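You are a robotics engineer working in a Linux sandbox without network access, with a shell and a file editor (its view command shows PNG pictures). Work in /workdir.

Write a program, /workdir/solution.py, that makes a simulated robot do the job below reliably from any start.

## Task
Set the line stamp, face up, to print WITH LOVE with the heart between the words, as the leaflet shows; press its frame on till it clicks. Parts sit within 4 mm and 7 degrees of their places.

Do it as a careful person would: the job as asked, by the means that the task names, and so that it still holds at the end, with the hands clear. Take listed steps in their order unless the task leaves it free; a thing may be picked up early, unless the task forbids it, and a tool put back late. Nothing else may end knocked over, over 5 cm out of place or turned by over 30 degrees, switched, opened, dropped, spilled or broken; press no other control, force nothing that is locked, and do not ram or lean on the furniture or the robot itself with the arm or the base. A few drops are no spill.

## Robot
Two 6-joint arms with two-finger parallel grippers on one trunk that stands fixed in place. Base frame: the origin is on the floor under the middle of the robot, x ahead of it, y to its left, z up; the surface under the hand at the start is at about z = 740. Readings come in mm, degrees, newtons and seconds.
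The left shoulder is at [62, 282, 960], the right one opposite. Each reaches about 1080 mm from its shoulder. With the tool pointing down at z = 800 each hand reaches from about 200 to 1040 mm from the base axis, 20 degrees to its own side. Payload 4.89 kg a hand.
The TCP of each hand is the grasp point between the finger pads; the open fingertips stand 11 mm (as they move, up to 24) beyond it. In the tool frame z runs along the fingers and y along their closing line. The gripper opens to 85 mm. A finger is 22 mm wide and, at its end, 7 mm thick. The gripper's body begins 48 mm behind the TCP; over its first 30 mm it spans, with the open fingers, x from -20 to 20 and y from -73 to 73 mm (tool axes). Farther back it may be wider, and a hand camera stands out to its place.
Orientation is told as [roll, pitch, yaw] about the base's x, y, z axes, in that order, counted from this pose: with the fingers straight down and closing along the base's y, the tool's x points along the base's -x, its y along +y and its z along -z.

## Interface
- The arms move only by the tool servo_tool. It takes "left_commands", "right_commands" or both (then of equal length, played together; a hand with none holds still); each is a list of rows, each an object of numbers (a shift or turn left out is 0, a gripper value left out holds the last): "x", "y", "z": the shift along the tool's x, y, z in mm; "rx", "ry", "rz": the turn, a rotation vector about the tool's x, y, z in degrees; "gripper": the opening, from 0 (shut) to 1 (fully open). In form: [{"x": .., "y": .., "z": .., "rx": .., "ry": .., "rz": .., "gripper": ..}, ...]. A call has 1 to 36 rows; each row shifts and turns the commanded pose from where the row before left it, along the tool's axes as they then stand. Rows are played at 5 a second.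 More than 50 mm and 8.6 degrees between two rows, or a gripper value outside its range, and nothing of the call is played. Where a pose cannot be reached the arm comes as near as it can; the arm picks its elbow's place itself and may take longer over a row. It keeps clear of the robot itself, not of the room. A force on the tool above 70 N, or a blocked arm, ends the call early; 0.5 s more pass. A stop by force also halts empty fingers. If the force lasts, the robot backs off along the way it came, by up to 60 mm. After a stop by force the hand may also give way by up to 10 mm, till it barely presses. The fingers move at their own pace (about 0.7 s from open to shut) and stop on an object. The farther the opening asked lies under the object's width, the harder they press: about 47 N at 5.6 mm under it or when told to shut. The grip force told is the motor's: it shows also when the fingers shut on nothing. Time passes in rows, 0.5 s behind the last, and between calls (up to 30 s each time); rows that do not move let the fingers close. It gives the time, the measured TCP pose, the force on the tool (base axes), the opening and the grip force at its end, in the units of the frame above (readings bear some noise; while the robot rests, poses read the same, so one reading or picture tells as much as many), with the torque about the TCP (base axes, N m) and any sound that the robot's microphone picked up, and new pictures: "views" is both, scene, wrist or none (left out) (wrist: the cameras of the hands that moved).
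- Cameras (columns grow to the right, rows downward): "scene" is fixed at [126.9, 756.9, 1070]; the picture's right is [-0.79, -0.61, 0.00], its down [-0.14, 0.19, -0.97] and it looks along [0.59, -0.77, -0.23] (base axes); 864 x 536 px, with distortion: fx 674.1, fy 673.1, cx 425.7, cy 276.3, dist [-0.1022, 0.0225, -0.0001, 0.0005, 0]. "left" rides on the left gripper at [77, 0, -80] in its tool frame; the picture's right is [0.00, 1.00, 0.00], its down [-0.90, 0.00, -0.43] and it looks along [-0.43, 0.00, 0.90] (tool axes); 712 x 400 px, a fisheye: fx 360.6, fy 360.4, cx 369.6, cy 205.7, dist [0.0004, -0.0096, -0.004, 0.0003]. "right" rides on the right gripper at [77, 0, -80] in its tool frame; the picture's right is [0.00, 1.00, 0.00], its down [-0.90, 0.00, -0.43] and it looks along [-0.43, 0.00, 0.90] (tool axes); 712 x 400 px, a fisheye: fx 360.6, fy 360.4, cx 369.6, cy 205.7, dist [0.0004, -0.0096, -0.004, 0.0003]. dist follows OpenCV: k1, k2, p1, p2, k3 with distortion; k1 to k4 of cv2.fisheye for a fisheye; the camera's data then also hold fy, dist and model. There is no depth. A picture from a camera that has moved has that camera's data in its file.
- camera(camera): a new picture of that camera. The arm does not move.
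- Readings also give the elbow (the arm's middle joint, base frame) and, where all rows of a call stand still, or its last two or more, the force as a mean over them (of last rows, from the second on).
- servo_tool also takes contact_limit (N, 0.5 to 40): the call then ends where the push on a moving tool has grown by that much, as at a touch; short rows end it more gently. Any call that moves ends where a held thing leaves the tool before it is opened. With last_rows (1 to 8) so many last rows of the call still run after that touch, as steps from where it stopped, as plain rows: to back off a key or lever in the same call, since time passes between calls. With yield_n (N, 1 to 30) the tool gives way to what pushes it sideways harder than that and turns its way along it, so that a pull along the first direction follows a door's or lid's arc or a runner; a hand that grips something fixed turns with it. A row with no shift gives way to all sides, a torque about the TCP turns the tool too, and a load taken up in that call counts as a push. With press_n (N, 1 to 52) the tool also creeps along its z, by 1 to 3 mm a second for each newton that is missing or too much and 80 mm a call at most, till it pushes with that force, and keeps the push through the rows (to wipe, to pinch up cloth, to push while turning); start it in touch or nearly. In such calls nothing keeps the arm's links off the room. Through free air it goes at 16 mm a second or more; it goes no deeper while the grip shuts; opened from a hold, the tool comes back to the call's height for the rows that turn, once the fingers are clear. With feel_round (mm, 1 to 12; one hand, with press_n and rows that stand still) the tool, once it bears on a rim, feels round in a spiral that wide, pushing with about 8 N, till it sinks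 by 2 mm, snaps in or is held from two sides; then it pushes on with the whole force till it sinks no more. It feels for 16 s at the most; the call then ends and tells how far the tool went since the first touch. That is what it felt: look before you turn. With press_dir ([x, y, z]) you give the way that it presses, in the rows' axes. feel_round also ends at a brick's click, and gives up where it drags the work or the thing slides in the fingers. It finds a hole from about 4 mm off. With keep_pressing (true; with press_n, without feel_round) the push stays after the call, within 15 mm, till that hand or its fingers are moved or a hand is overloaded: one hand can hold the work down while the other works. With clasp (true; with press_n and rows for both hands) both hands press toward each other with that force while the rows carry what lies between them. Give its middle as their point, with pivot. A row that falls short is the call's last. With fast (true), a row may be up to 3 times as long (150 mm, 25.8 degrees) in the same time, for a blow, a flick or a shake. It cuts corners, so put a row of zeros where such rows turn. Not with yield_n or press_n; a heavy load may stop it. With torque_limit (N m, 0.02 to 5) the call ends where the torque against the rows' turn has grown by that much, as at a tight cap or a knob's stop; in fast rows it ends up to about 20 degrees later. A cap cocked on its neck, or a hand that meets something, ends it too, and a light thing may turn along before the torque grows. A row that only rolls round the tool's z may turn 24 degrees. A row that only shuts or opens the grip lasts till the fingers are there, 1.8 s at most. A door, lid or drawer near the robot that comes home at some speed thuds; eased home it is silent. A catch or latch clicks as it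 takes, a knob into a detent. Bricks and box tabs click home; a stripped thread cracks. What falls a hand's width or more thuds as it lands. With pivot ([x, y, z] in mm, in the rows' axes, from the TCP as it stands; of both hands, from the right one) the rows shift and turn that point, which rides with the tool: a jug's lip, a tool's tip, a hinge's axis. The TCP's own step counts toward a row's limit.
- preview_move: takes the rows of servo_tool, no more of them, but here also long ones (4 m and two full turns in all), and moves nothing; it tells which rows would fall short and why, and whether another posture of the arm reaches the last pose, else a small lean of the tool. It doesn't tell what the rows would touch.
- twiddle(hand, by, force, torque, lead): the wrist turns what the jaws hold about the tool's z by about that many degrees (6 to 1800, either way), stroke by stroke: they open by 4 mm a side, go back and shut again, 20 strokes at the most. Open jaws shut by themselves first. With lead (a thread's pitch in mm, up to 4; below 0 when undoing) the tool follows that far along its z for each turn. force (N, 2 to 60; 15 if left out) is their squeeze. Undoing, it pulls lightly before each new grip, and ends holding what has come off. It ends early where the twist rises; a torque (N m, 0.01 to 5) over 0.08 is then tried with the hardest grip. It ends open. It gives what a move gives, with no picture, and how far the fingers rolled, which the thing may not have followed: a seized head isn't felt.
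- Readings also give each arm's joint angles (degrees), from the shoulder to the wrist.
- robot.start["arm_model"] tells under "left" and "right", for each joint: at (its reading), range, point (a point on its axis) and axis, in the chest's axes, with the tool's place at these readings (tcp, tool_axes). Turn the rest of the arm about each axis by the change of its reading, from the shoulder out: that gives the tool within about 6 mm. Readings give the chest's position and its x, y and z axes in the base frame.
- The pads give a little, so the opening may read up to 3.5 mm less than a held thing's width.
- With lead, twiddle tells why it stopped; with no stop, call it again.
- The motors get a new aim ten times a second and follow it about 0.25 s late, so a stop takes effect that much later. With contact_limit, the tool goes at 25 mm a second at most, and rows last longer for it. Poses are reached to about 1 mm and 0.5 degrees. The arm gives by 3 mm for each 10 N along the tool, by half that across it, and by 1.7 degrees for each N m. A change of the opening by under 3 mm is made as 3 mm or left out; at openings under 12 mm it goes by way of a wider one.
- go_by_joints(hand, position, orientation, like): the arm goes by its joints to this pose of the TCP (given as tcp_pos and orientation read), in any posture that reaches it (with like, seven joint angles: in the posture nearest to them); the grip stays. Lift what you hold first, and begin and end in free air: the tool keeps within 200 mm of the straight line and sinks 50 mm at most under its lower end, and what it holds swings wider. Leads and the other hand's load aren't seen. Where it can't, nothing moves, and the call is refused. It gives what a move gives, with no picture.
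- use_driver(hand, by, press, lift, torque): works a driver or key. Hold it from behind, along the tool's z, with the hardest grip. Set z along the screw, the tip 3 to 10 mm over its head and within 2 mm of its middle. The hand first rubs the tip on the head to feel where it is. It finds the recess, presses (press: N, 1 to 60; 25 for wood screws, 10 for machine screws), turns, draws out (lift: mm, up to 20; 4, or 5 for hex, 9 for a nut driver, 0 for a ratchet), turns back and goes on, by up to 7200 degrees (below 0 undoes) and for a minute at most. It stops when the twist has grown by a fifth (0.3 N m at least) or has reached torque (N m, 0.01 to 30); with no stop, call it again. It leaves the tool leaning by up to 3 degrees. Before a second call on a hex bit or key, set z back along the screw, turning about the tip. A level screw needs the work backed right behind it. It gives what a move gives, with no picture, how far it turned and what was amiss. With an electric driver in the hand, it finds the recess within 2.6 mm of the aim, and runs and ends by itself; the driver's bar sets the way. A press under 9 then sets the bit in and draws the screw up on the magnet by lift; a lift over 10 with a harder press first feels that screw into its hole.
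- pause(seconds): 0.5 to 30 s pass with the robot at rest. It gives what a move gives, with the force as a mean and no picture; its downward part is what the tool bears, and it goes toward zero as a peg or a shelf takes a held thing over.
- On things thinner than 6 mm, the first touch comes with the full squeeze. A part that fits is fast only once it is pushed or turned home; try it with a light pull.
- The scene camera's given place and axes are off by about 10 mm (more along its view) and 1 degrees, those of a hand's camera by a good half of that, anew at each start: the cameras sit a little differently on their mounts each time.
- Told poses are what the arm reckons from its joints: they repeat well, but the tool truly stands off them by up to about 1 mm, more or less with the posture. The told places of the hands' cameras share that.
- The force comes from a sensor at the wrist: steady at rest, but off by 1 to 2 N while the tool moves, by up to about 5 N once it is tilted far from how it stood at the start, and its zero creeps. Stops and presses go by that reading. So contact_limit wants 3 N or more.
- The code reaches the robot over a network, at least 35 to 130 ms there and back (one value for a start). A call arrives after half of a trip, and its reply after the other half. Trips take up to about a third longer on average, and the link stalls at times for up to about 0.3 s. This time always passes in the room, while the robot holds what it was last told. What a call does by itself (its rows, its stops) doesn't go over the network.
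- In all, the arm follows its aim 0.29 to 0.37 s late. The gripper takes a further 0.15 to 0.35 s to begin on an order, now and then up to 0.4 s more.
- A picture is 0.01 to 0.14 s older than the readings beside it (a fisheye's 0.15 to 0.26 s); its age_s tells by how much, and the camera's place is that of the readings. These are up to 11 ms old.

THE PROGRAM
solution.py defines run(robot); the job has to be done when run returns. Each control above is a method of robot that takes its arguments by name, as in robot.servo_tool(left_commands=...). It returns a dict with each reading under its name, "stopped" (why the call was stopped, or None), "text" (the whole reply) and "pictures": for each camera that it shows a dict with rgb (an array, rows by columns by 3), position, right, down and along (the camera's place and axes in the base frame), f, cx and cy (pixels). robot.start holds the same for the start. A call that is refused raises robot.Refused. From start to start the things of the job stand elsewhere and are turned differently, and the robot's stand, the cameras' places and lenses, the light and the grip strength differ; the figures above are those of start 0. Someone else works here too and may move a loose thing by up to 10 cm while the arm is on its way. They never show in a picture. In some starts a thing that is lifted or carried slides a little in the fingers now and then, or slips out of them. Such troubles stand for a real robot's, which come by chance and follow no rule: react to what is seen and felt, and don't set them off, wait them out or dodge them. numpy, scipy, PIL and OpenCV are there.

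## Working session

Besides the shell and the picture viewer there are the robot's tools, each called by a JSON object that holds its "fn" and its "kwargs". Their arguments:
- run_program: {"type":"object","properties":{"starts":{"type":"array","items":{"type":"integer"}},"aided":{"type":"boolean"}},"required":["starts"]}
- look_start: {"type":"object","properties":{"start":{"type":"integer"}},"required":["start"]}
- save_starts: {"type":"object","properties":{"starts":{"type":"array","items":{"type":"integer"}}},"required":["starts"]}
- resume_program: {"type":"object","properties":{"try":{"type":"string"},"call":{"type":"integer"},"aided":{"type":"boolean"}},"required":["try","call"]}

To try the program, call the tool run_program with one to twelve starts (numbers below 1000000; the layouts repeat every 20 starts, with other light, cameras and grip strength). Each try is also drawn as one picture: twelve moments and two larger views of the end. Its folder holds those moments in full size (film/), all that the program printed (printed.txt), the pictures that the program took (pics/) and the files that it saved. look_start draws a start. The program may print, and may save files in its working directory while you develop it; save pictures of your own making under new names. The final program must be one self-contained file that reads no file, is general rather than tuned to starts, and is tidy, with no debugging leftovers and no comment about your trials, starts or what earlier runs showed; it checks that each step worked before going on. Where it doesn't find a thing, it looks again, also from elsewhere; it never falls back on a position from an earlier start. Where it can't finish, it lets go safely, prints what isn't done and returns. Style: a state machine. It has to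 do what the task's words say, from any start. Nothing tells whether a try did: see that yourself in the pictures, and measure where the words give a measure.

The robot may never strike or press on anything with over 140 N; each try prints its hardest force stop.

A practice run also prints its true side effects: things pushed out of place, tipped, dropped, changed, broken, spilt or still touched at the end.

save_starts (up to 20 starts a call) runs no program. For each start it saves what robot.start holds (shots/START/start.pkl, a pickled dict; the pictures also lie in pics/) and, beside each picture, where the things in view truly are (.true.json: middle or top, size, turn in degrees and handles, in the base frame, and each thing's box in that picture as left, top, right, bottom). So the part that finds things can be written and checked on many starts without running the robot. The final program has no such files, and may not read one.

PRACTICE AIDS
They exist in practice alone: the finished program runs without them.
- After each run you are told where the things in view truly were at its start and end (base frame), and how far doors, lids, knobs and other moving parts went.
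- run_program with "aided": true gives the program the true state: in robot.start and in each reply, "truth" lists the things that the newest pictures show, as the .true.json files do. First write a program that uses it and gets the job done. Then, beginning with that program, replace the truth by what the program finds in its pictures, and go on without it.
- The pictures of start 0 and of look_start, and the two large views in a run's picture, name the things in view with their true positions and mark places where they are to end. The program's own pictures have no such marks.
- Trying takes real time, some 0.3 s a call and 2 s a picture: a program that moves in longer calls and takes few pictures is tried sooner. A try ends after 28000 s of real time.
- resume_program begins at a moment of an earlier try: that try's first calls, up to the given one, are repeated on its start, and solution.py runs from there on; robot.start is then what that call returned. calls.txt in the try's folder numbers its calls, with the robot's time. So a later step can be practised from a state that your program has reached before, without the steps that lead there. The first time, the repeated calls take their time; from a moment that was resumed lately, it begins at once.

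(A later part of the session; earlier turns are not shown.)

```bash
cd /workdir && wc -l src/*.py && cat src/a_base.py src/b_view.py
```

```text
  252 src/a_base.py
  251 src/b_view.py
  241 src/c_find.py
  132 src/d_hand.py
  258 src/e_plan.py
  366 src/f_job.py
 1500 total
"""Sets the line stamp to print WITH <heart> LOVE and presses its frame on.

The hand cameras find every part by fitting its known shape to the edges in
their pictures. A state machine (class Job) sets the blocks in the leaflet's
order, looks at the result of each step, and ends with the frame.

Lengths are in mm, angles in degrees, forces in N. Poses are 4 x 4 matrices.
"""
import functools
import itertools
from collections import Counter, namedtuple
from dataclasses import dataclass, field

import cv2
import numpy as np
from scipy.spatial.transform import Rotation

# ---------------------------------------------------------------------- poses

UP = np.array([0.0, 0.0, 1.0])


def shift(x=0.0, y=0.0, z=0.0):
    pose = np.eye(4)
    pose[:3, 3] = x, y, z
    return pose


def turn(x=0.0, y=0.0, z=0.0):
    """The pose of a rotation vector."""
    pose = np.eye(4)
    pose[:3, :3] = cv2.Rodrigues(np.radians([x, y, z]).astype(float))[0]
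    return pose


def inverse(pose):
    result = np.eye(4)
    result[:3, :3] = pose[:3, :3].T
    result[:3, 3] = -pose[:3, :3].T @ pose[:3, 3]
    return result


def apply(pose, points):
    return np.asarray(points, float) @ pose[:3, :3].T + pose[:3, 3]


def rotation_vector(pose):
    return Rotation.from_matrix(pose[:3, :3]).as_rotvec(degrees=True)


def norm(vectors):
    return np.linalg.norm(vectors, axis=-1)


def wrap(angle):
    return (angle + 180.0) % 360.0 - 180.0


def heading(vector):
    return np.degrees(np.arctan2(vector[1], vector[0]))


def between(a, b):
    """The angle between two vectors."""
    return np.degrees(np.arccos(np.clip(a @ b / (norm(a) * norm(b) + 1e-12), -1.0, 1.0)))


def slope(axis):
    return between(axis, UP)


def level(position, yaw):
    return shift(*position) @ turn(z=yaw)


def raised(pose, height):
    return shift(z=height) @ pose


def near(pose, other, distance, angle):
    step = inverse(pose) @ other
    return norm(step[:3, 3]) < distance and norm(rotation_vector(step)) < angle


# --------------------------------------------------------------------- shapes

TABLE = 740.0
MAT, BOARD, REST = np.array([580.0, 970.0]), np.array([220.0, 220.0]), np.array([220.0, 110.0])
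PLATE_HEIGHT, RAIL_HEIGHT = 6.0, 13.0
LEAFLET_WIDTH, LEAFLET_LENGTH, LEAFLET_LEAN = 420.0, 300.0, 27.0

# A block's origin is the middle of its underside; its glyph's top points to +y.
WIDTHS = {"W": 22, "I": 12, "T": 16, "H": 18, "heart": 20,
          "L": 14, "O": 19, "V": 17, "E": 15}
ORDER = list(WIDTHS)
SAME_WHEN_TURNED = {"I", "H", "O", "frame"}
FOOT_DEPTH, FOOT_HEIGHT = 25.0, 8.8
NECK_DEPTH, NECK_HEIGHT = 19.0, 22.2
BLOCK_HEIGHT = 23.8
GLYPH_HEIGHT, STROKE = 14.6, 2.6

# The mount's and the frame's origins are the middles of their undersides.
OUTSIDE = np.array([179.0, 46.0])
RIM = np.array([166.8, 32.9])
CHANNEL = np.array([155.2, 26.0])
FLOOR_HEIGHT, LEDGE_HEIGHT, RIM_HEIGHT = 15.0, 18.0, 24.0
SKIRT = np.array([167.6, 33.7])
WINDOW = np.array([155.9, 20.1])
SKIRT_HEIGHT, FRAME_HEIGHT = 6.0, 9.0

# Weights on the logarithms of red, green and blue that pick out a material.
WOOD = np.array([1.0, 0.0, -1.0])
RED = np.array([1.0, -1.0, 0.0])
TEAL = np.array([-1.0, 0.5, 0.5])
GREEN = np.array([-0.5, 1.0, -0.5])
BRIGHT = np.full(3, 1 / 3)


def box(length, depth, bottom, top):
    return [[-length / 2, -depth / 2, bottom], [length / 2, depth / 2, top]]


def ring(outer, inner, bottom, top):
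    """Four boxes round a rectangular hole."""
    (a, b), (c, d) = outer / 2, inner / 2
    return [[[-a, d, bottom], [a, b, top]], [[-a, -b, bottom], [a, -d, top]],
            [[c, -d, bottom], [a, d, top]], [[-a, -d, bottom], [-c, d, top]]]


def corners(boxes):
    return np.array([list(itertools.product(*np.transpose(b))) for b in boxes])


GLYPH_PIXELS, GLYPH_SPAN = 10, 32


def draw_glyph(name):
    """The mirrored glyph as a mask; its columns go with x, its rows with y."""
    ticks = (np.arange(GLYPH_SPAN * GLYPH_PIXELS) + 0.5) / GLYPH_PIXELS
    x, y = np.meshgrid(ticks - GLYPH_SPAN / 2, ticks - GLYPH_SPAN / 2)
    a, b, r = WIDTHS[name] / 2 - 2, GLYPH_HEIGHT / 2, STROKE / 2
    within = (abs(x) < a) & (abs(y) < b)
    top, bottom = y > b - STROKE, y < STROKE - b
    stem, spine, bar = abs(x) < r, x > a - STROKE, abs(y) < r

    def strokes(*path):
        mask = np.zeros(x.shape, bool)
        for (x0, y0), (x1, y1) in itertools.pairwise(path):
            dx, dy, px, py = x1 - x0, y1 - y0, abs(x) - x0, y - y0
            t = np.clip((px * dx + py * dy) / (dx * dx + dy * dy), 0, 1)
            mask |= np.hypot(px - t * dx, py - t * dy) < r
        return mask

    if name == "heart":
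        t = np.linspace(0, 2 * np.pi, 100)
        curve = np.c_[a * np.sin(t) ** 3,
                      (13 * np.cos(t) - 5 * np.cos(2 * t) - 2 * np.cos(3 * t)
                       - np.cos(4 * t) + 2.5) * b / 14.5]
        pixels = np.int32((curve + GLYPH_SPAN / 2) * GLYPH_PIXELS)
        return cv2.fillPoly(np.zeros(x.shape, np.uint8), [pixels], 1) > 0
    if name == "O":
        return ((np.hypot(x / a, y / b) < 1)
                & (np.hypot(x / (a - STROKE), y / (b - STROKE)) > 1))
    if name == "V":
        return strokes((a - r, b - r), (0, r - b))
    if name == "W":
        return strokes((a - r, b - r), ((a - r) / 2, r - b), (0, b / 2))
    return within & {"I": stem | top | bottom,
                     "T": stem | top,
                     "H": bar | (abs(x) > a - STROKE),
                     "L": spine | bottom,
                     "E": spine | top | bottom | (bar & (x > 1.5 - a))}[name]


class Shape:
    """A union of boxes, with points and directions along its edges."""

    def __init__(self, boxes, tint, spacing, glyph=None):
        self.boxes = np.array(boxes, float)
        self.tint = tint
        self.middle = (self.boxes[:, 0].min(0) + self.boxes[:, 1].max(0)) / 2
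        self.corners = corners(self.boxes)
        self.points, self.tangents = self._edges(spacing)
        self.loops, self.outline, self.outward = self._outline(glyph, spacing)
        self.hull = np.vstack([*self.corners, self.outline])

    def contains(self, points):
        points = points[:, None]
        return ((points > self.boxes[:, 0]) & (points < self.boxes[:, 1])).all(2).any(1)

    def _edges(self, spacing):
        rows = []
        for (low, high), axis in itertools.product(self.boxes, range(3)):
            count = max(1, round((high[axis] - low[axis]) / spacing))
            ticks = [(low[k], high[k]) for k in range(3)]
            ticks[axis] = np.linspace(low[axis], high[axis], 2 * count + 1)[1::2]
            points = np.array(list(itertools.product(*ticks)))
            u, tangent, v = np.roll(np.eye(3), 1 - axis, 0)
            filled = sum(self.contains(points + 0.05 * (i * u + j * v + 0.1 * tangent)) * 1
                         for i in (-1, 1) for j in (-1, 1))
            rows += [np.r_[point, tangent] for point in points[filled % 2 == 1]]
        rows = np.unique(np.round(rows, 3), axis=0)
        return rows[:, :3], rows[:, 3:]

    @staticmethod
    def _outline(glyph, spacing):
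        """The glyph's polygons, points on its top edge and their outward normals."""
        if glyph is None:
            return [], np.zeros((0, 3)), np.zeros((0, 3))
        contours, _ = cv2.findContours(np.uint8(glyph), cv2.RETR_LIST, cv2.CHAIN_APPROX_NONE)
        pixels = np.vstack([c[::round(0.7 * spacing * GLYPH_PIXELS), 0] for c in contours])
        down, right = np.gradient(cv2.GaussianBlur(np.float32(glyph), (0, 0), 3))
        at = pixels[:, 1], pixels[:, 0]
        outward = -np.c_[right[at], down[at], np.zeros(len(pixels))]
        outward /= norm(outward)[:, None] + 1e-9
        flat, *loops = ((p + 0.5) / GLYPH_PIXELS - GLYPH_SPAN / 2 for p in
                        [pixels, *(cv2.approxPolyDP(c, 2, True)[:, 0] for c in contours)])
        points = np.c_[flat, np.full(len(pixels), BLOCK_HEIGHT)]
        return loops, points + outward * 0.5 / GLYPH_PIXELS, outward


BLOCKS = {name: Shape([box(width, FOOT_DEPTH, 0.3, FOOT_HEIGHT),
                       box(width, NECK_DEPTH, FOOT_HEIGHT, NECK_HEIGHT)],
                      WOOD, 1.5, draw_glyph(name))
          for name, width in WIDTHS.items()}
MOUNT = Shape([box(*OUTSIDE, 0.8, FLOOR_HEIGHT)]
              + ring(OUTSIDE, CHANNEL, FLOOR_HEIGHT, LEDGE_HEIGHT)
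              + ring(RIM, CHANNEL, LEDGE_HEIGHT, RIM_HEIGHT), WOOD, 2.5)
FRAME = Shape(ring(OUTSIDE, SKIRT, 0, SKIRT_HEIGHT)
              + ring(OUTSIDE, WINDOW, SKIRT_HEIGHT, FRAME_HEIGHT), TEAL, 2.5)
SHAPES = {**BLOCKS, "frame": FRAME}

# The hand, in the tool's frame.
FULL_OPENING = 85.0
FINGER_WIDTH, FINGER_LENGTH, TIP_THICKNESS, FINGER_THICKNESS = 22.0, 37.5, 7.0, 13.0
FINGER_LINK = 57.2


def fingertip(opening):
    """How far the fingertips stand beyond the TCP: they swing on a link."""
    return 24.0 - FINGER_LINK + np.sqrt(FINGER_LINK ** 2 - (opening / 2 - 6.3) ** 2)


def finger_boxes(opening, thickness, margin=0.0):
    a, b, tip = FINGER_WIDTH / 2 + margin, opening / 2, fingertip(opening)
    return [[[-a, low, tip - FINGER_LENGTH], [a, low + thickness, tip + margin]]
            for low in (b, -b - thickness)]


OPEN_FINGERS = Shape([[[-half, low, -26.0], [half, low + 6.8, tip]]
                      for low in (42.7, -49.5) for half, tip in ((10.5, 7.9), (8.0, 10.6))],
                     -0.6 * BRIGHT, 1.0)


# ---------------------------------------------------------------- edge fitting

Matches = namedtuple("Matches", "rows misses weights expected")
Fit = namedtuple("Fit", "pose score seen")

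EDGE_FLOOR, EDGE_CLEAR = 0.012, 0.05
EDGE_NOISE = 1.0


def cast(eye, rays, bodies):
    """Depth, upward part of the face's normal and body index where rays first hit."""
    count = np.arange(len(rays))
    depth, up = np.full(len(rays), 1e6), np.zeros(len(rays))
    index = np.full(len(rays), -1)
    for number, (pose, boxes) in enumerate(bodies):
        local = rays @ pose[:3, :3]
        local[abs(local) < 1e-9] = 1e-9
        spans = (np.asarray(boxes) - apply(inverse(pose), eye)) / local[:, None, None]
        enter, leave = spans.min(2), spans.max(2).min(2)
        first = np.where((enter.max(2) < leave) & (leave > 0), enter.max(2), 1e6)
        best = first.argmin(1)
        axis = enter[count, best].argmax(1)
        nearer = first[count, best] < depth
        depth[nearer] = first[count, best][nearer]
        up[nearer] = (-np.sign(local[count, axis]) * pose[2, axis])[nearer]
        index[nearer] = number
    return depth, up, index


class View:
    """A picture from a hand's fisheye camera, with where the hand stood."""

    def __init__(self, picture, hand):
        self.hand, self.tool, self.opening = hand, hand.pose.copy(), hand.opening
        self.focal = np.array([picture["f"], picture["fy"]])
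        self.centre = np.array([picture["cx"], picture["cy"]])
        self.lens = np.r_[np.asarray(picture["dist"])[::-1], 1.0]
        self.image = cv2.GaussianBlur(np.float32(picture["rgb"]), (0, 0), 0.7)
        self.size = np.array(self.image.shape[1::-1])

    @property
    def camera(self):
        return self.tool @ self.hand.camera

    @property
    def eye(self):
        return self.camera[:3, 3]

    def project(self, points):
        local = apply(inverse(self.camera), points)
        radius = norm(local[..., :2]) + 1e-9
        angle = np.minimum(np.arctan2(radius, local[..., 2]), 1.5)
        scale = angle * np.polyval(self.lens, angle ** 2) / radius
        return self.centre + self.focal * local[..., :2] * scale[..., None]

    def rays(self, pixels):
        flat = (pixels - self.centre) / self.focal
        angle = radius = norm(flat) + 1e-9
        for _ in range(4):
            angle = radius / np.polyval(self.lens, angle ** 2)
        local = np.concatenate([flat * (np.sin(angle) / radius)[..., None],
                                np.cos(angle)[..., None]], -1)
        return local @ self.camera[:3, :3].T

    def on_plane(self, pixels, height):
        rays = self.rays(np.asarray(pixels, float))
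        return self.eye + rays * ((height - self.eye[2]) / np.minimum(rays[..., 2:], -1e-3))

    def inside(self, pixels, margin):
        return (((pixels > margin) & (pixels < self.size - 1 - margin)).all(-1)
                & (norm((pixels - self.centre) / self.focal) < 1.0))

    def sample(self, pixels, image=None):
        return cv2.remap(self.image if image is None else image, np.float32(pixels), None,
                         cv2.INTER_LINEAR, borderMode=cv2.BORDER_REPLICATE)

    def own_hand(self):
        """The hand as a body that hides things."""
        half, top = self.opening / 2, fingertip(self.opening) - FINGER_LENGTH
        links = [[[-20, low, -95], [20, low + 42, top]] for low in (half - 8, -half - 34)]
        return self.tool, finger_boxes(self.opening, FINGER_THICKNESS, 0.5) + links

    def shows(self, points, others=(), margin=4):
        offsets = np.atleast_2d(points) - self.eye
        depth, _, _ = cast(self.eye, offsets / norm(offsets)[:, None],
                           [self.own_hand(), *others])
        return (depth > norm(offsets)) & self.inside(self.project(np.atleast_2d(points)), margin)


def expected_edges(view, shape, pose, hiding):
    """The shape's visible edge points, and what the picture should do at each.

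    Along an edge's normal, `brighter` is the sign of the change in brightness
    and `tinted` that of the change in `tint`; either is 0 where it is unknown.
    """
    eye = view.eye
    outline = shape.outline.copy()
    sight = apply(inverse(pose), eye) - outline
    outline[(sight * shape.outward).sum(1) > 0, 2] = NECK_HEIGHT + 0.1
    points = apply(pose, np.vstack([shape.points, outline]))
    tangents = np.vstack([shape.tangents, np.cross(shape.outward, [0, 0, 1])]) @ pose[:3, :3].T
    glyph = np.arange(len(points)) >= len(shape.points)
    distance, pixels = norm(points - eye), view.project(points)
    along = view.project(points + 0.1 * tangents) - pixels
    extent = norm(along) * distance / (0.1 * view.focal[0])
    shrunk = shape.boxes + [[0.02], [-0.02]]
    depth, _, _ = cast(eye, (points - eye) / distance[:, None], [(pose, shrunk), *hiding])
    keep = (depth > distance - 0.8) & view.inside(pixels, 4) & (extent > 0.25)
    points, pixels, glyph, distance = points[keep], pixels[keep], glyph[keep], distance[keep]
    normals = along[keep][:, ::-1] * [1, -1] / norm(along[keep])[:, None]

    bodies = [(pose, shape.boxes), *hiding]
    (depth_a, up_a, body_a), (depth_b, up_b, body_b) = (
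        cast(eye, view.rays(pixels + side * normals), bodies) for side in (-1.0, 1.0))
    tinted = (body_b == 0) * 1.0 - (body_a == 0)
    brighter = np.where(abs(up_b - up_a) > 0.4, np.sign(up_b - up_a),
                        np.sign(depth_a - depth_b) * (abs(depth_a - depth_b) > 4))
    brighter[tinted != 0] = 0
    weights = extent[keep].clip(0, 1) * np.where((tinted != 0) | (brighter != 0), 1.0, 0.2)
    tinted[glyph] = brighter[glyph] = -1.0
    brighter[glyph], weights[glyph] = 1.0, 1.0
    hidden = ((body_a > 0) & (depth_a < distance - 2)) | ((body_b > 0) & (depth_b < distance - 2))
    keep = ~hidden & ((body_a == 0) | (body_b == 0))
    if shape is OPEN_FINGERS:
        _, y, z = apply(inverse(pose), points).T
        keep &= (tinted != 0) & (z > -19) & ((abs(y) < 43) | (z > 7))
    tints = np.where(glyph[:, None], RED, shape.tint)
    return [a[keep] for a in (points, pixels, normals, brighter, tinted, tints, weights)]


def match_edges(view, shape, pose, reach, others=()):
    """Seeks each expected edge within `reach` pixels.

    The rows tell how an edge moves in the picture with a shift of the shape
    and with a turn about its middle.
    """
    hiding = [*others] if shape is OPEN_FINGERS else [view.own_hand(), *others]
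    points, pixels, normals, brighter, tinted, tints, expected = expected_edges(
        view, shape, pose, hiding)
    if len(points) == 0:
        return Matches(np.zeros((0, 6)), *np.zeros((3, 0)))
    offsets = np.arange(-reach - 2.5, reach + 2.6, 0.5)
    line = pixels[:, None] + offsets[:, None] * normals[:, None]
    sideways = normals[:, None, ::-1] * [1, -1]
    profile = sum(view.sample(line + side * sideways) for side in (-1.2, 0.0, 1.2)) / 3
    before, after = profile[:, :-8], profile[:, 8:]
    change = (profile[:, 5:-3] - profile[:, 3:-5]) / ((before + after).mean(2)[..., None] / 2 + 30)
    strength = np.where(brighter[:, None] != 0, brighter[:, None] * change.mean(2),
                        norm(change) / np.sqrt(3)).clip(0)
    tint = (np.log((after + 8) / (before + 8)) * tints[:, None]).sum(2) * tinted[:, None]
    merit = np.sqrt(strength) * np.where(tinted[:, None] != 0, (0.3 + tint / 0.25).clip(0.1, 1), 1)
    peaks = (strength[:, 1:-1] >= strength[:, :-2]) & (strength[:, 1:-1] > strength[:, 2:])
    offsets = offsets[5:-5]
    merit = merit[:, 1:-1] * peaks * np.exp(-0.8 * (offsets / reach) ** 2)
    count, best = np.arange(len(points)), merit.argmax(1)
    left, peak, right = (strength[count, best + k] for k in range(3))
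    misses = offsets[best] + 0.25 * ((right - left) / (2 * peak - left - right + 1e-9)).clip(-1, 1)
    weights = ((peak - EDGE_FLOOR) / (EDGE_CLEAR - EDGE_FLOOR)).clip(0, 1) * peaks[count, best]
    weights *= np.where(tinted != 0, (0.5 + tint[count, best + 1] / 0.2).clip(0.1, 1), 1)
    slopes = np.stack([((view.project(points + 0.1 * axis) - pixels) * normals).sum(1) / 0.1
                       for axis in np.eye(3)], 1)
    arms = points - apply(pose, shape.middle)
    rows = np.hstack([slopes, np.radians(np.cross(arms, slopes))])
    return Matches(rows, misses, weights * expected, expected)


def robust_solve(rows, misses, weights, softness, slack, drift):
    """The step that best explains the misses; `slack` holds it and `drift` near zero."""
    stiffness = 1.0 / np.asarray(slack, float) ** 2
    step = np.zeros(rows.shape[1])
    for _ in range(5):
        trust = weights / (1 + ((misses - rows @ step) / softness) ** 2) / EDGE_NOISE ** 2
        step = np.linalg.solve((rows.T * trust) @ rows + np.diag(stiffness),
                               (rows.T * trust) @ misses - stiffness * drift)
    return step


def nudged(shape, pose, step):
    """The pose shifted, and turned about the shape's middle, in the base's axes."""
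    middle = apply(pose, shape.middle)
    return shift(*(middle + step[:3])) @ turn(*step[3:]) @ shift(*-middle) @ pose


def agreement(matches):
    """The share of the expected edges that the pictures show, and their number."""
    expected = sum(m.expected.sum() for m in matches)
    shown = sum((m.weights * np.exp(-(m.misses / 1.0) ** 2)).sum() for m in matches)
    return shown / max(expected, 1.0), expected


# How far a fit may move a thing: along x, y, z and about x, y, z.
FLAT = (30, 30, 0.01, 0.01, 0.01, 30)
NEARLY_FLAT = (30, 30, 0.5, 0.05, 0.05, 30)
FREE = (30, 30, 4, 15, 15, 30)


def fit(views, shape, pose, slack, reaches=(6, 4, 3, 2, 2), others=(), axes=np.eye(4)):
    """Refines a pose till the shape's edges lie on the pictures' edges.

    `slack` is given in the frame `axes`.
    """
    basis = np.kron(np.eye(2), axes[:3, :3])
    drift = np.zeros(6)
    for reach in reaches:
        matches = [match_edges(view, shape, pose, reach, others) for view in views]
        rows, misses, weights, _ = (np.concatenate(part) for part in zip(*matches))
        step = robust_solve(rows @ basis, misses, weights, reach / 3, slack, drift)
        drift += step
        pose = nudged(shape, pose, basis @ step)
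    return Fit(pose, *agreement([match_edges(view, shape, pose, 2, others) for view in views]))


def centre_camera(views):
    """Shifts the camera's place on the hand till the open fingers fit roughly."""
    view = views[0]
    points, _, normals, _, tinted, _, _ = expected_edges(view, OPEN_FINGERS, view.tool, [])
    brightness = np.log(np.mean([v.image.mean(2) for v in views], axis=0) + 8)
    across, along = np.arange(-15, 16, 1.5), np.arange(-24, 25, 2.0)
    shifts = np.array(list(itertools.product(across, across, along)))
    pixels = view.project(points - (shifts @ view.camera[:3, :3].T)[:, None])
    contrast = view.sample(pixels - 3 * normals, brightness) - view.sample(pixels + 3 * normals, brightness)
    view.hand.camera = view.hand.camera @ shift(*shifts[(contrast.clip(-0.4, 0.4) @ tinted).argmax()])


def fit_camera(views, things, reaches):
    """Refines the camera's pose on the hand from its fingers and from flat things.

    `things` holds pairs of a shape and its rough pose.
    """
    hand, poses = views[0].hand, [pose for _, pose in things]
    slack = np.r_[3, 3, 3, 0.7, 0.7, 0.7, np.tile(FLAT, len(things))]
    drift = np.zeros(len(slack))
    for reach in reaches:
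        parts = []
        for view, number in itertools.product(views, range(-1, len(things))):
            shape, pose = (things[number][0], poses[number]) if number >= 0 else (OPEN_FINGERS, view.tool)
            found = match_edges(view, shape, pose, reach)
            moves, turns = found.rows[:, :3], found.rows[:, 3:]
            turns = turns + np.radians(np.cross(apply(pose, shape.middle) - view.eye, moves))
            rows = np.zeros((len(moves), len(slack)))
            rows[:, :6] = -np.hstack([moves @ view.camera[:3, :3], turns @ view.camera[:3, :3]])
            if number >= 0:
                rows[:, 6 * number + 6:][:, :6] = found.rows
            parts.append((rows, found.misses, found.weights))
        step = robust_solve(*map(np.concatenate, zip(*parts)), reach / 3, slack, drift)
        drift += step
        hand.camera = hand.camera @ shift(*step[:3]) @ turn(*step[3:6])
        poses = [nudged(shape, pose, move)
                 for (shape, _), pose, move in zip(things, poses, step[6:].reshape(-1, 6))]
```

```bash
cd /workdir && cat src/f_job.py src/d_hand.py
```

```text
# -------------------------------------------------------------------- the job

OVERVIEW = [(520, 360), (740, 360), (740, 140), (520, 100)]
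OVERVIEW_HEIGHT = 1060.0
NARROW = NECK_DEPTH + SPREAD
IN_HAND = (4, 0.5, 2, 0.5, 10, 0.5)
NUDGED = (3, 3, 0.01, 0.01, 0.01, 0.3)
GAP, TOUCH = 3.0, 5.0


class GiveUp(Exception):
    """The job cannot be finished."""


class Setback(Exception):
    """A move did not go as planned; the job goes on from what is then seen and felt."""


class Job:
    """The state machine. Each state does one step, checks it and returns the next state."""

    def __init__(self, robot):
        self.robot = robot
        self.hands = [Hand(robot, name) for name in ("left", "right")]
        self.hand = self.world = None
        self.spots, self.doubts = [], []
        self.name = self.plan = self.grasp = self.origin = self.place = None
        self.tries = Counter()

    def run(self):
        state = self.survey
        while state is not None:
            try:
                state = state()
            except Setback:
                state = self.recover

    # ---- shared steps

    def count(self, what, limit):
        """Counts a try and returns how many went before it."""
        self.tries[what] += 1
        if self.tries[what] > limit:
            raise GiveUp(f"{what}: no success in {limit} tries")
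        return self.tries[what] - 1

    def load(self):
        return None if self.grasp is None else apply(inverse(self.grasp.tool), SHAPES[self.name].hull)

    def held_pose(self):
        return self.hand.pose @ inverse(self.grasp.tool)

    def holds(self):
        return self.hand.squeeze > 8 and self.hand.opening > self.grasp.width - SQUEEZE + 1

    def travel(self, hand, goal, opening=None):
        """Brings a hand to a pose, after the other one has made room."""
        if hand is not self.hand:
            self.park()
            self.hand = hand
        if self.world is None:
            poses = hand.glide(hand.pose, goal)
        else:
            poses = self.world.route(hand, goal, max(opening or 0, hand.opening), self.load())
        if poses is None or hand.follow(poses, opening, still=1)["stopped"] or not near(hand.pose, goal, 6, 3):
            if self.world is not None and (self.grasp is None or self.holds()):
                self.world.failed.append((hand, goal))
            raise Setback

    def park(self):
        if self.hand is not None and not near(self.hand.pose, self.hand.rest, 20, 10):
            self.travel(self.hand, self.hand.rest)

    def look(self, target, opening=NARROW, **wishes):
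        """A view of a point, or None where no hand gets one."""
        choice = self.world.viewpoint(self.hand, target, opening, **wishes)
        if choice is None:
            return None
        self.travel(*choice, opening)
        return self.hand.picture()

    def bring(self, pose, step, limit=TOUCH):
        """Moves the held part toward a pose, gently; tells whether it touched something."""
        reply = self.hand.move(pose @ self.grasp.tool, step, contact_limit=limit)
        if not self.holds():
            raise Setback
        return bool(reply["stopped"])

    def let_go(self):
        """Opens the fingers a little and draws them back; returns where the part was left."""
        pose, opening, self.grasp = self.held_pose(), self.grasp.width + self.grasp.spread, None
        self.hand.grip(opening)
        self.hand.move(backed_off(self.hand.pose), 12)
        return pose

    def see_held(self, view, others):
        """Updates the grasp from a view; tells whether the part was seen in the fingers."""
        shape, pose = SHAPES[self.name], self.held_pose()
        about = view.tool @ shift(z=15)
        slides = [(0, 0, 0), *itertools.product((0, -4, 4), (0, 5), (0, -15, 15))]
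        poses = [about @ shift(x, 0, z) @ turn(y=angle) @ inverse(about) @ pose for x, z, angle in slides]
        found = best_fit([view], shape, poses, IN_HAND, others=others, axes=view.tool)
        if found.score > FAIR:
            self.grasp = self.grasp._replace(tool=inverse(found.pose) @ view.tool)
        return found.score > FAIR

    def see_mount(self, view, slack, reaches=(6, 4, 3, 2, 2)):
        """Updates the mount's pose from a view; tells whether it was seen."""
        others = self.world.parts(["mount"])
        if self.grasp is not None:
            others.append((self.held_pose(), SHAPES[self.name].boxes))
        poses = [self.world.mount @ shift(y=y) for y in (0, -3, 3)]
        found = best_fit([view], MOUNT, poses, slack, reaches=reaches, others=others)
        if found.score > FAIR:
            self.world.mount = found.pose
        return found.score > FAIR

    # ---- finding things

    def survey(self):
        """Looks over the whole bench with both cameras, each time from other places."""
        round_ = self.count("finding all parts", 12)
        offset = np.array([-25 * (round_ % 3), 40 * ((round_ + 1) % 3 - 1)])
        if self.world is None:
            for hand in self.hands:
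                hand.move(shift(z=max(0, OVERVIEW_HEIGHT - hand.pose[2, 3])) @ hand.pose, opening=FULL_OPENING)
            self.hand = self.hands[1]
        views = []
        for hand in self.hands:
            own = []
            for x, y in OVERVIEW + offset:
                self.travel(hand, upright((x, y * hand.side, OVERVIEW_HEIGHT), 0, (0, 8)), FULL_OPENING)
                own.append(hand.picture())
            if not hand.calibrated:
                centre_camera(own)
                fit_camera(own, [], (4, 3, 2, 2))
                hand.mat_colour = mat_colour(own)
            views += own
        bench = Bench(views) if self.world is None else self.world.bench
        if bench.rest is None:
            return self.survey
        mount, frame = (bench.find_long_part(views, shape) for shape in (MOUNT, FRAME))
        if mount is None or frame is None:
            return self.survey
        frame = raised(frame, RAIL_HEIGHT * covers(bench.rest, REST, frame[:3, 3]))
        things = []
        for shape, pose in ((MOUNT, mount), (FRAME, frame)):
            poses = [pose @ shift(y=y) for y in (0, -3, 3)]
            things.append((shape, best_fit(views, shape, poses, FLAT, others=bench.screens()).pose))
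        for hand in self.hands:
            if not hand.calibrated:
                fit_camera([view for view in views if view.hand is hand], things, (4, 3, 2, 2, 2))
                hand.calibrated = True
        mount, frame = (fit(views, *thing, FLAT, (3, 2, 2), bench.screens()).pose for thing in things)
        if self.world is None:
            self.world = World(self.hands, Bench(views), np.eye(4))
        world = self.world
        world.mount = max(mount, mount @ turn(z=180), key=lambda pose: pose[:3, 0] @ world.mount[:3, 0])
        self.spots = list(bench.find_blocks(views, mount))
        for name, pose in list(world.loose.items()):
            middle = apply(pose, SHAPES[name].middle)
            unclaimed = [spot for spot in self.spots if norm(spot - middle) > 18]
            if len(unclaimed) == len(self.spots):
                del world.loose[name]
            self.spots = unclaimed
        world.loose["frame"] = frame
        return self.identify

    def missing(self):
        return [name for name in ORDER if name not in self.world.row and name not in self.world.loose]

    def identify(self):
        """Reads the block at the next spot, if it plainly stands there."""
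        world = self.world
        if not self.missing() or len(self.doubts) >= len(self.missing()) or not self.spots:
            return self.puzzle
        spot = self.spots.pop(0)
        view = self.look(spot)
        if view is None:
            return self.identify
        names = [name for name in ORDER if name not in world.row]
        found = read_block([view], world.bench, spot, names, UPRIGHT, world.parts(world.loose))
        if found and found[0].score > GOOD and slope(found[0].pose[:3, 2]) < 1:
            world.loose[found[0].name] = found[0].pose
        else:
            self.doubts.append((spot, view))
        return self.identify

    def puzzle(self):
        """Makes out a block that leans or lies, from two sides, as one of those still missing."""
        world, names = self.world, self.missing()
        if not names:
            self.spots, self.doubts = [], []
        if not self.doubts:
            return self.identify if self.spots else self.choose
        (spot, view), others = self.doubts.pop(0), world.parts(world.loose)
        found = read_block([view], world.bench, spot, names, ANY_WAY, others)
        if not found or found[0].score < 0.3:
            return self.puzzle
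        _, name, pose = found[0]
        spot = apply(pose, BLOCKS[name].middle)
        second = self.look(spot, toward=UP + pose[:3, 2], unlike=view.eye)
        if second is not None:
            found = read_block([view, second], world.bench, spot, names, ANY_WAY, others)
        if found and found[0].score > FAIR:
            world.loose[found[0].name] = found[0].pose
        return self.puzzle

    # ---- fetching a part

    def choose(self):
        """Takes the next part in the leaflet's order and plans how to grasp it."""
        self.name = next((name for name in ORDER if name not in self.world.row), "frame")
        if self.name not in self.world.loose:
            return self.survey
        self.count(f"fetching {self.name}", 20)
        self.plan = self.world.plan(self.name, self.hand)
        if self.plan is None:
            raise GiveUp(f"no way to grasp {self.name}")
        return self.approach

    def approach(self):
        """Hovers over the part and looks whether it still lies as it did."""
        world, (hand, grasp) = self.world, self.plan
        known = world.loose[self.name]
        self.travel(hand, backed_off(known @ grasp.tool), grasp.width + grasp.spread)
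        view, others = hand.picture(), world.parts([self.name])
        if self.name == "frame":
            found = best_fit([view], FRAME, [known @ shift(y=y) for y in (0, -3, 3)], FLAT, others=others)
        else:
            found = fit_block([view], world.bench, self.name, known, others)
        if found.score < FAIR:
            return self.lost(known)
        world.loose[self.name] = found.pose
        return self.pick if near(found.pose, known, 5, 6) else self.choose

    def lost(self, pose):
        """Forgets where the part in work is; it is sought first where it was last."""
        self.world.loose.pop(self.name, None)
        self.spots = [] if self.name == "frame" else [np.r_[pose[:2, 3], TABLE + 15]]
        return self.identify

    def pick(self):
        """Goes down round the part, shuts the fingers and lifts."""
        hand, grasp = self.plan
        self.origin = self.world.loose[self.name]
        tool = self.origin @ grasp.tool
        hand.move(tool @ shift(z=-HOVER + 8))
        if hand.move(tool, 4, contact_limit=TOUCH + 2)["stopped"] and not near(hand.pose, tool, 1.5, 2):
            hand.move(backed_off(tool), 12)
            self.world.failed.append((hand, tool))
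            return self.lost(self.origin)
        hand.grip(grasp.width - SQUEEZE)
        self.grasp = grasp._replace(tool=inverse(self.origin) @ hand.pose)
        del self.world.loose[self.name]
        if self.holds():
            hand.move(raised(hand.pose, CEILING + 4 - apply(self.origin, SHAPES[self.name].hull)[:, 2].min()), 12)
        return self.inspect

    def inspect(self):
        """Looks how the part sits in the fingers, and picks the place to bring it to."""
        world, hand = self.world, self.hand
        if not self.holds():
            raise Setback
        seen = self.see_held(hand.picture(), [])
        for pose in variants(self.name, self.held_pose()) if seen else []:
            grasp = self.grasp._replace(tool=inverse(pose) @ hand.pose)
            self.place = world.setting_place(hand, self.name, grasp) if can_set(self.name, grasp) else None
            if self.place is not None:
                self.grasp = grasp
                return self.carry
        self.place = world.staging_place(hand, self.name, self.grasp, self.origin)
        if self.place is None:
            self.place = self.origin
        return self.put_down

    def put_down(self):
        """Stands the part on a free spot, to be taken anew."""
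        self.travel(self.hand, raised(self.place, 36) @ self.grasp.tool)
        if not self.bring(raised(self.place, 5), 4):
            self.bring(raised(self.place, -4), 1, 4)
        pose = self.let_go()
        if self.name == "frame":
            self.world.loose["frame"] = self.place
            return self.choose
        return self.lost(pose)

    def recover(self):
        """After a slip or a stopped move: goes on with what the fingers hold, or seeks it."""
        self.count("getting over slips and stopped moves", 40)
        if self.grasp is None:
            return self.survey if self.world is None else self.identify
        if self.holds():
            return self.inspect
        return self.lost(self.let_go())

    # ---- setting a block

    def carry(self):
        """Brings the part over its place and looks at both together."""
        world = self.world
        if self.name == "frame":
            return self.carry_frame
        self.count(f"setting {self.name}", 8)
        self.travel(self.hand, raised(self.aim(GAP), 32) @ self.grasp.tool)
        view = self.hand.picture()
        if not (self.see_held(view, []) and self.see_mount(view, NUDGED)):
            raise GiveUp("mount not seen")
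        if not can_set(self.name, self.grasp):
            return self.inspect
        return self.insert

    def aim(self, gap):
        """The held block's place, `gap` from the block before; E's gap is what the others leave."""
        return self.world.slot(self.name, gap)

    def insert(self):
        """Lowers the block into the channel and slides it up to the one before."""
        world, rim = self.world, RIM_HEIGHT - FLOOR_HEIGHT
        last = self.name == ORDER[-1]
        play = CHANNEL[0] - sum(WIDTHS.values())
        self.bring(raised(self.aim(GAP), 28), 4)
        touched = self.bring(raised(self.aim(GAP), rim + 3), 3)
        for attempt in range(0 if touched else 4):
            view = self.hand.picture()
            self.see_held(view, world.parts())
            self.see_mount(view, NUDGED, (4, 3, 2, 2))
            gap = play / 2 if last else GAP
            aside = (0, 0, 0.4, -0.4)[attempt]
            self.bring(raised(self.aim(gap) @ shift(y=aside), rim + 1.5), 3)
            self.bring(raised(self.aim(gap) @ shift(y=aside), 2), 1)
            if self.held_pose()[2, 3] < self.aim(0)[2, 3] + rim - 4:
                sunk = inverse(self.aim(0)) @ self.held_pose()
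                aside = sunk[1, 3]
                if not last:
                    self.bring(self.aim(-1.0) @ shift(0, aside, 2), 1)
                self.bring(raised(self.held_pose(), -5), 1, 4)
                self.let_go()
                return self.check_block
            self.hand.move(raised(self.hand.pose, rim + 3 + self.aim(0)[2, 3] - self.held_pose()[2, 3]))
        self.hand.move(raised(self.hand.pose, 25), 12)
        return self.inspect

    def check_block(self):
        """Looks whether the block stands on the channel's floor, in its place."""
        world, shape = self.world, BLOCKS[self.name]
        self.hand.move(self.hand.pose @ shift(x=20))
        view = self.hand.picture()
        others = world.parts()
        world.row[self.name] = inverse(world.mount) @ world.slot(self.name)
        self.see_mount(view, NUDGED)
        found = fit([view], shape, world.slot(self.name), FREE, others=others)
        offset = inverse(world.slot(self.name)) @ found.pose
        if found.score < FAIR or not near(offset, np.eye(4), 3.5, 5):
            del world.row[self.name]
            return self.lost(found.pose)
        return self.choose

    def carry_frame(self):
        return None


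def run(robot):
    Job(robot).run()


# ---------------------------------------------------------------------- hands

DOWN = turn(y=180)
ROW_SHIFT, ROW_TURN, ROWS_PER_CALL = 40.0, 8.0, 36
ROLL_LIMIT, STRETCH_MARGIN = 168.0, 10.0


def upright(position, yaw, lean=(0.0, 0.0)):
    """A tool pose: pointing down, turned by yaw, then leant about the base's x and y."""
    return shift(*position) @ turn(*lean) @ turn(z=yaw) @ DOWN


def yaw_and_lean(tool):
    axis = np.cross([0, 0, -1], tool[:3, 2])
    lean = axis[:2] / (norm(axis) + 1e-9) * slope(-tool[:3, 2])
    return heading((turn(*-lean) @ tool @ DOWN)[:3, 0]), lean


def hand_spheres(opening):
    """Rows of x, y, z and radius that cover the hand and its wrist."""
    half, tip = opening / 2, fingertip(opening)
    side = [(x, half + y, tip - z, 0) for x in np.linspace(-11, 11, 5)
            for y, z in ((0, 0), (7, 0), (0, 8), (13, 6), (0, 16), (13, 16), (0, 26), (13, 26))]
    side += [(0, half + 8, tip - 40, 15), (0, half + 18, tip - 52, 16), (0, 53, -68, 21)]
    body = [(0, 0, -68, 26), (0, 0, -115, 42), (0, 0, -150, 42), (0, 0, -195, 46),
            (0, 0, -242, 58), (-38, 0, -98, 27), (55, 0, -106, 12), (78, 0, -94, 22)]
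    return np.vstack([side, np.multiply(side, [1, -1, 1, 1]), body])


class Hand:
    """One arm: its readings, what it reaches, and its moves."""

    def __init__(self, robot, name):
        self.robot, self.name = robot, name
        self.side = 1 if name == "left" else -1
        self.read(robot.start)
        self.camera = self._told_camera(robot.start["pictures"][name])
        self.calibrated = False
        self.mat_colour = None
        self.rest = upright((430, 600 * self.side, 1020), 0)
        model = robot.start["arm_model"][name]
        base, shoulder, _, elbow, bend, wrist, flange = np.array(model["point"])
        across, forward, down = np.array(model["axis"])[[1, 5, 6]]
        self.base = base + robot.start["chest position"]
        self.offset = (wrist - base) @ across
        self.span = sum(norm(np.cross(link, across)) for link in (elbow - shoulder, bend - elbow))
        self.wrist_link = abs((flange - wrist) @ forward)
        self.hand_length = abs((wrist - model["tcp"]) @ down)

    def _told_camera(self, picture):
        axes = np.transpose([picture[key] for key in ("right", "down", "along")])
        camera = shift(*picture["position"])
        camera[:3, :3] = Rotation.from_matrix(axes).as_matrix()
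        return inverse(self.pose) @ camera

    def read(self, reply):
        angles = reply[f"{self.name}_orientation"]
        self.pose = shift(*reply[f"{self.name}_tcp_pos"])
        self.pose[:3, :3] = Rotation.from_euler("xyz", angles, degrees=True).as_matrix()
        self.pose = self.pose @ DOWN
        self.opening = reply[f"{self.name}_opening"]
        self.squeeze = reply[f"{self.name}_grasp_force"]
        self.force = np.array(reply[f"{self.name}_wrist_force"], float)

    def posture(self, tool):
        """The arm's heading, the last joint's roll and the wrist's bend for a tool pose."""
        wrist = tool[:3, 3] - self.hand_length * tool[:3, 2]
        arm = wrist - self.base
        swing = np.arctan2(arm[1], arm[0]) - np.arcsin(self.offset / max(norm(arm[:2]), 150))
        across = np.array([-np.sin(swing), np.cos(swing), 0.0])
        forward = np.cross(tool[:3, 2], across)
        forward /= norm(forward) + 1e-9
        roll = np.degrees(np.arctan2(-forward @ tool[:3, 1], -forward @ tool[:3, 0]))
        bend = wrist - self.wrist_link * forward - self.offset * across
        return np.degrees(swing), roll, bend

    def reaches(self, tool):
        _, roll, bend = self.posture(tool)
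        return (abs(roll) < ROLL_LIMIT and slope(-tool[:3, 2]) < 62
                and 220 < norm(bend - self.base) < self.span - STRETCH_MARGIN)

    def spheres(self, tool, opening, load=None):
        """Centres and radii that cover the arm's end and the corners of its load."""
        local = hand_spheres(opening)
        if load is not None:
            local = np.vstack([local, np.c_[load, np.zeros(len(load))]])
        bend = self.posture(tool)[2]
        wrist = tool[:3, 3] - self.hand_length * tool[:3, 2]
        return (np.vstack([apply(tool, local[:, :3]), bend, (bend + wrist) / 2]),
                np.r_[local[:, 3], 60, 65])

    def glide(self, start, goal, step=ROW_SHIFT):
        """Poses on a straight line, turning the way that the last joint allows."""
        (yaw, lean), (last_yaw, last_lean) = yaw_and_lean(start), yaw_and_lean(goal)
        by_joints = sum(self.posture(goal)[:2]) - sum(self.posture(start)[:2])
        spin = by_joints + wrap(last_yaw - yaw - by_joints)
        way = goal[:3, 3] - start[:3, 3]
        rows = max(norm(way) / step, (abs(spin) + norm(last_lean - lean)) / ROW_TURN)
        count = int(np.ceil(rows - 1e-6))
        return [upright(start[:3, 3] + t * way, yaw + t * spin, lean + t * (last_lean - lean))
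                for t in np.arange(1, count + 1) / count]

    def follow(self, poses, opening=None, still=0, **limits):
        """Plays one row for each pose, then `still` rows; stops where a call is stopped."""
        rows = []
        for before, after in itertools.pairwise([self.pose, *poses]):
            step = inverse(before) @ after
            values = np.r_[step[:3, 3], rotation_vector(step)].tolist()
            rows.append(dict(zip(("x", "y", "z", "rx", "ry", "rz"), values)))
        rows += [{} for _ in range(still if rows else max(still, 1))]
        if opening is not None:
            rows[0]["gripper"] = float(np.clip(opening / FULL_OPENING, 0, 1))
        for first in range(0, len(rows), ROWS_PER_CALL):
            commands = {f"{self.name}_commands": rows[first:first + ROWS_PER_CALL]}
            reply = self.robot.servo_tool(**commands, **limits)
            self.read(reply)
            if reply["stopped"]:
                break
        return reply

    def move(self, goal, step=ROW_SHIFT, **options):
        return self.follow(self.glide(self.pose, goal, step), **options)

    def grip(self, opening):
        return self.follow([], opening, still=4)

    def picture(self):
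        """A picture taken once the arm has settled."""
        self.follow([], still=1)
        return View(self.robot.camera(camera=self.name)["pictures"][self.name], self)
```

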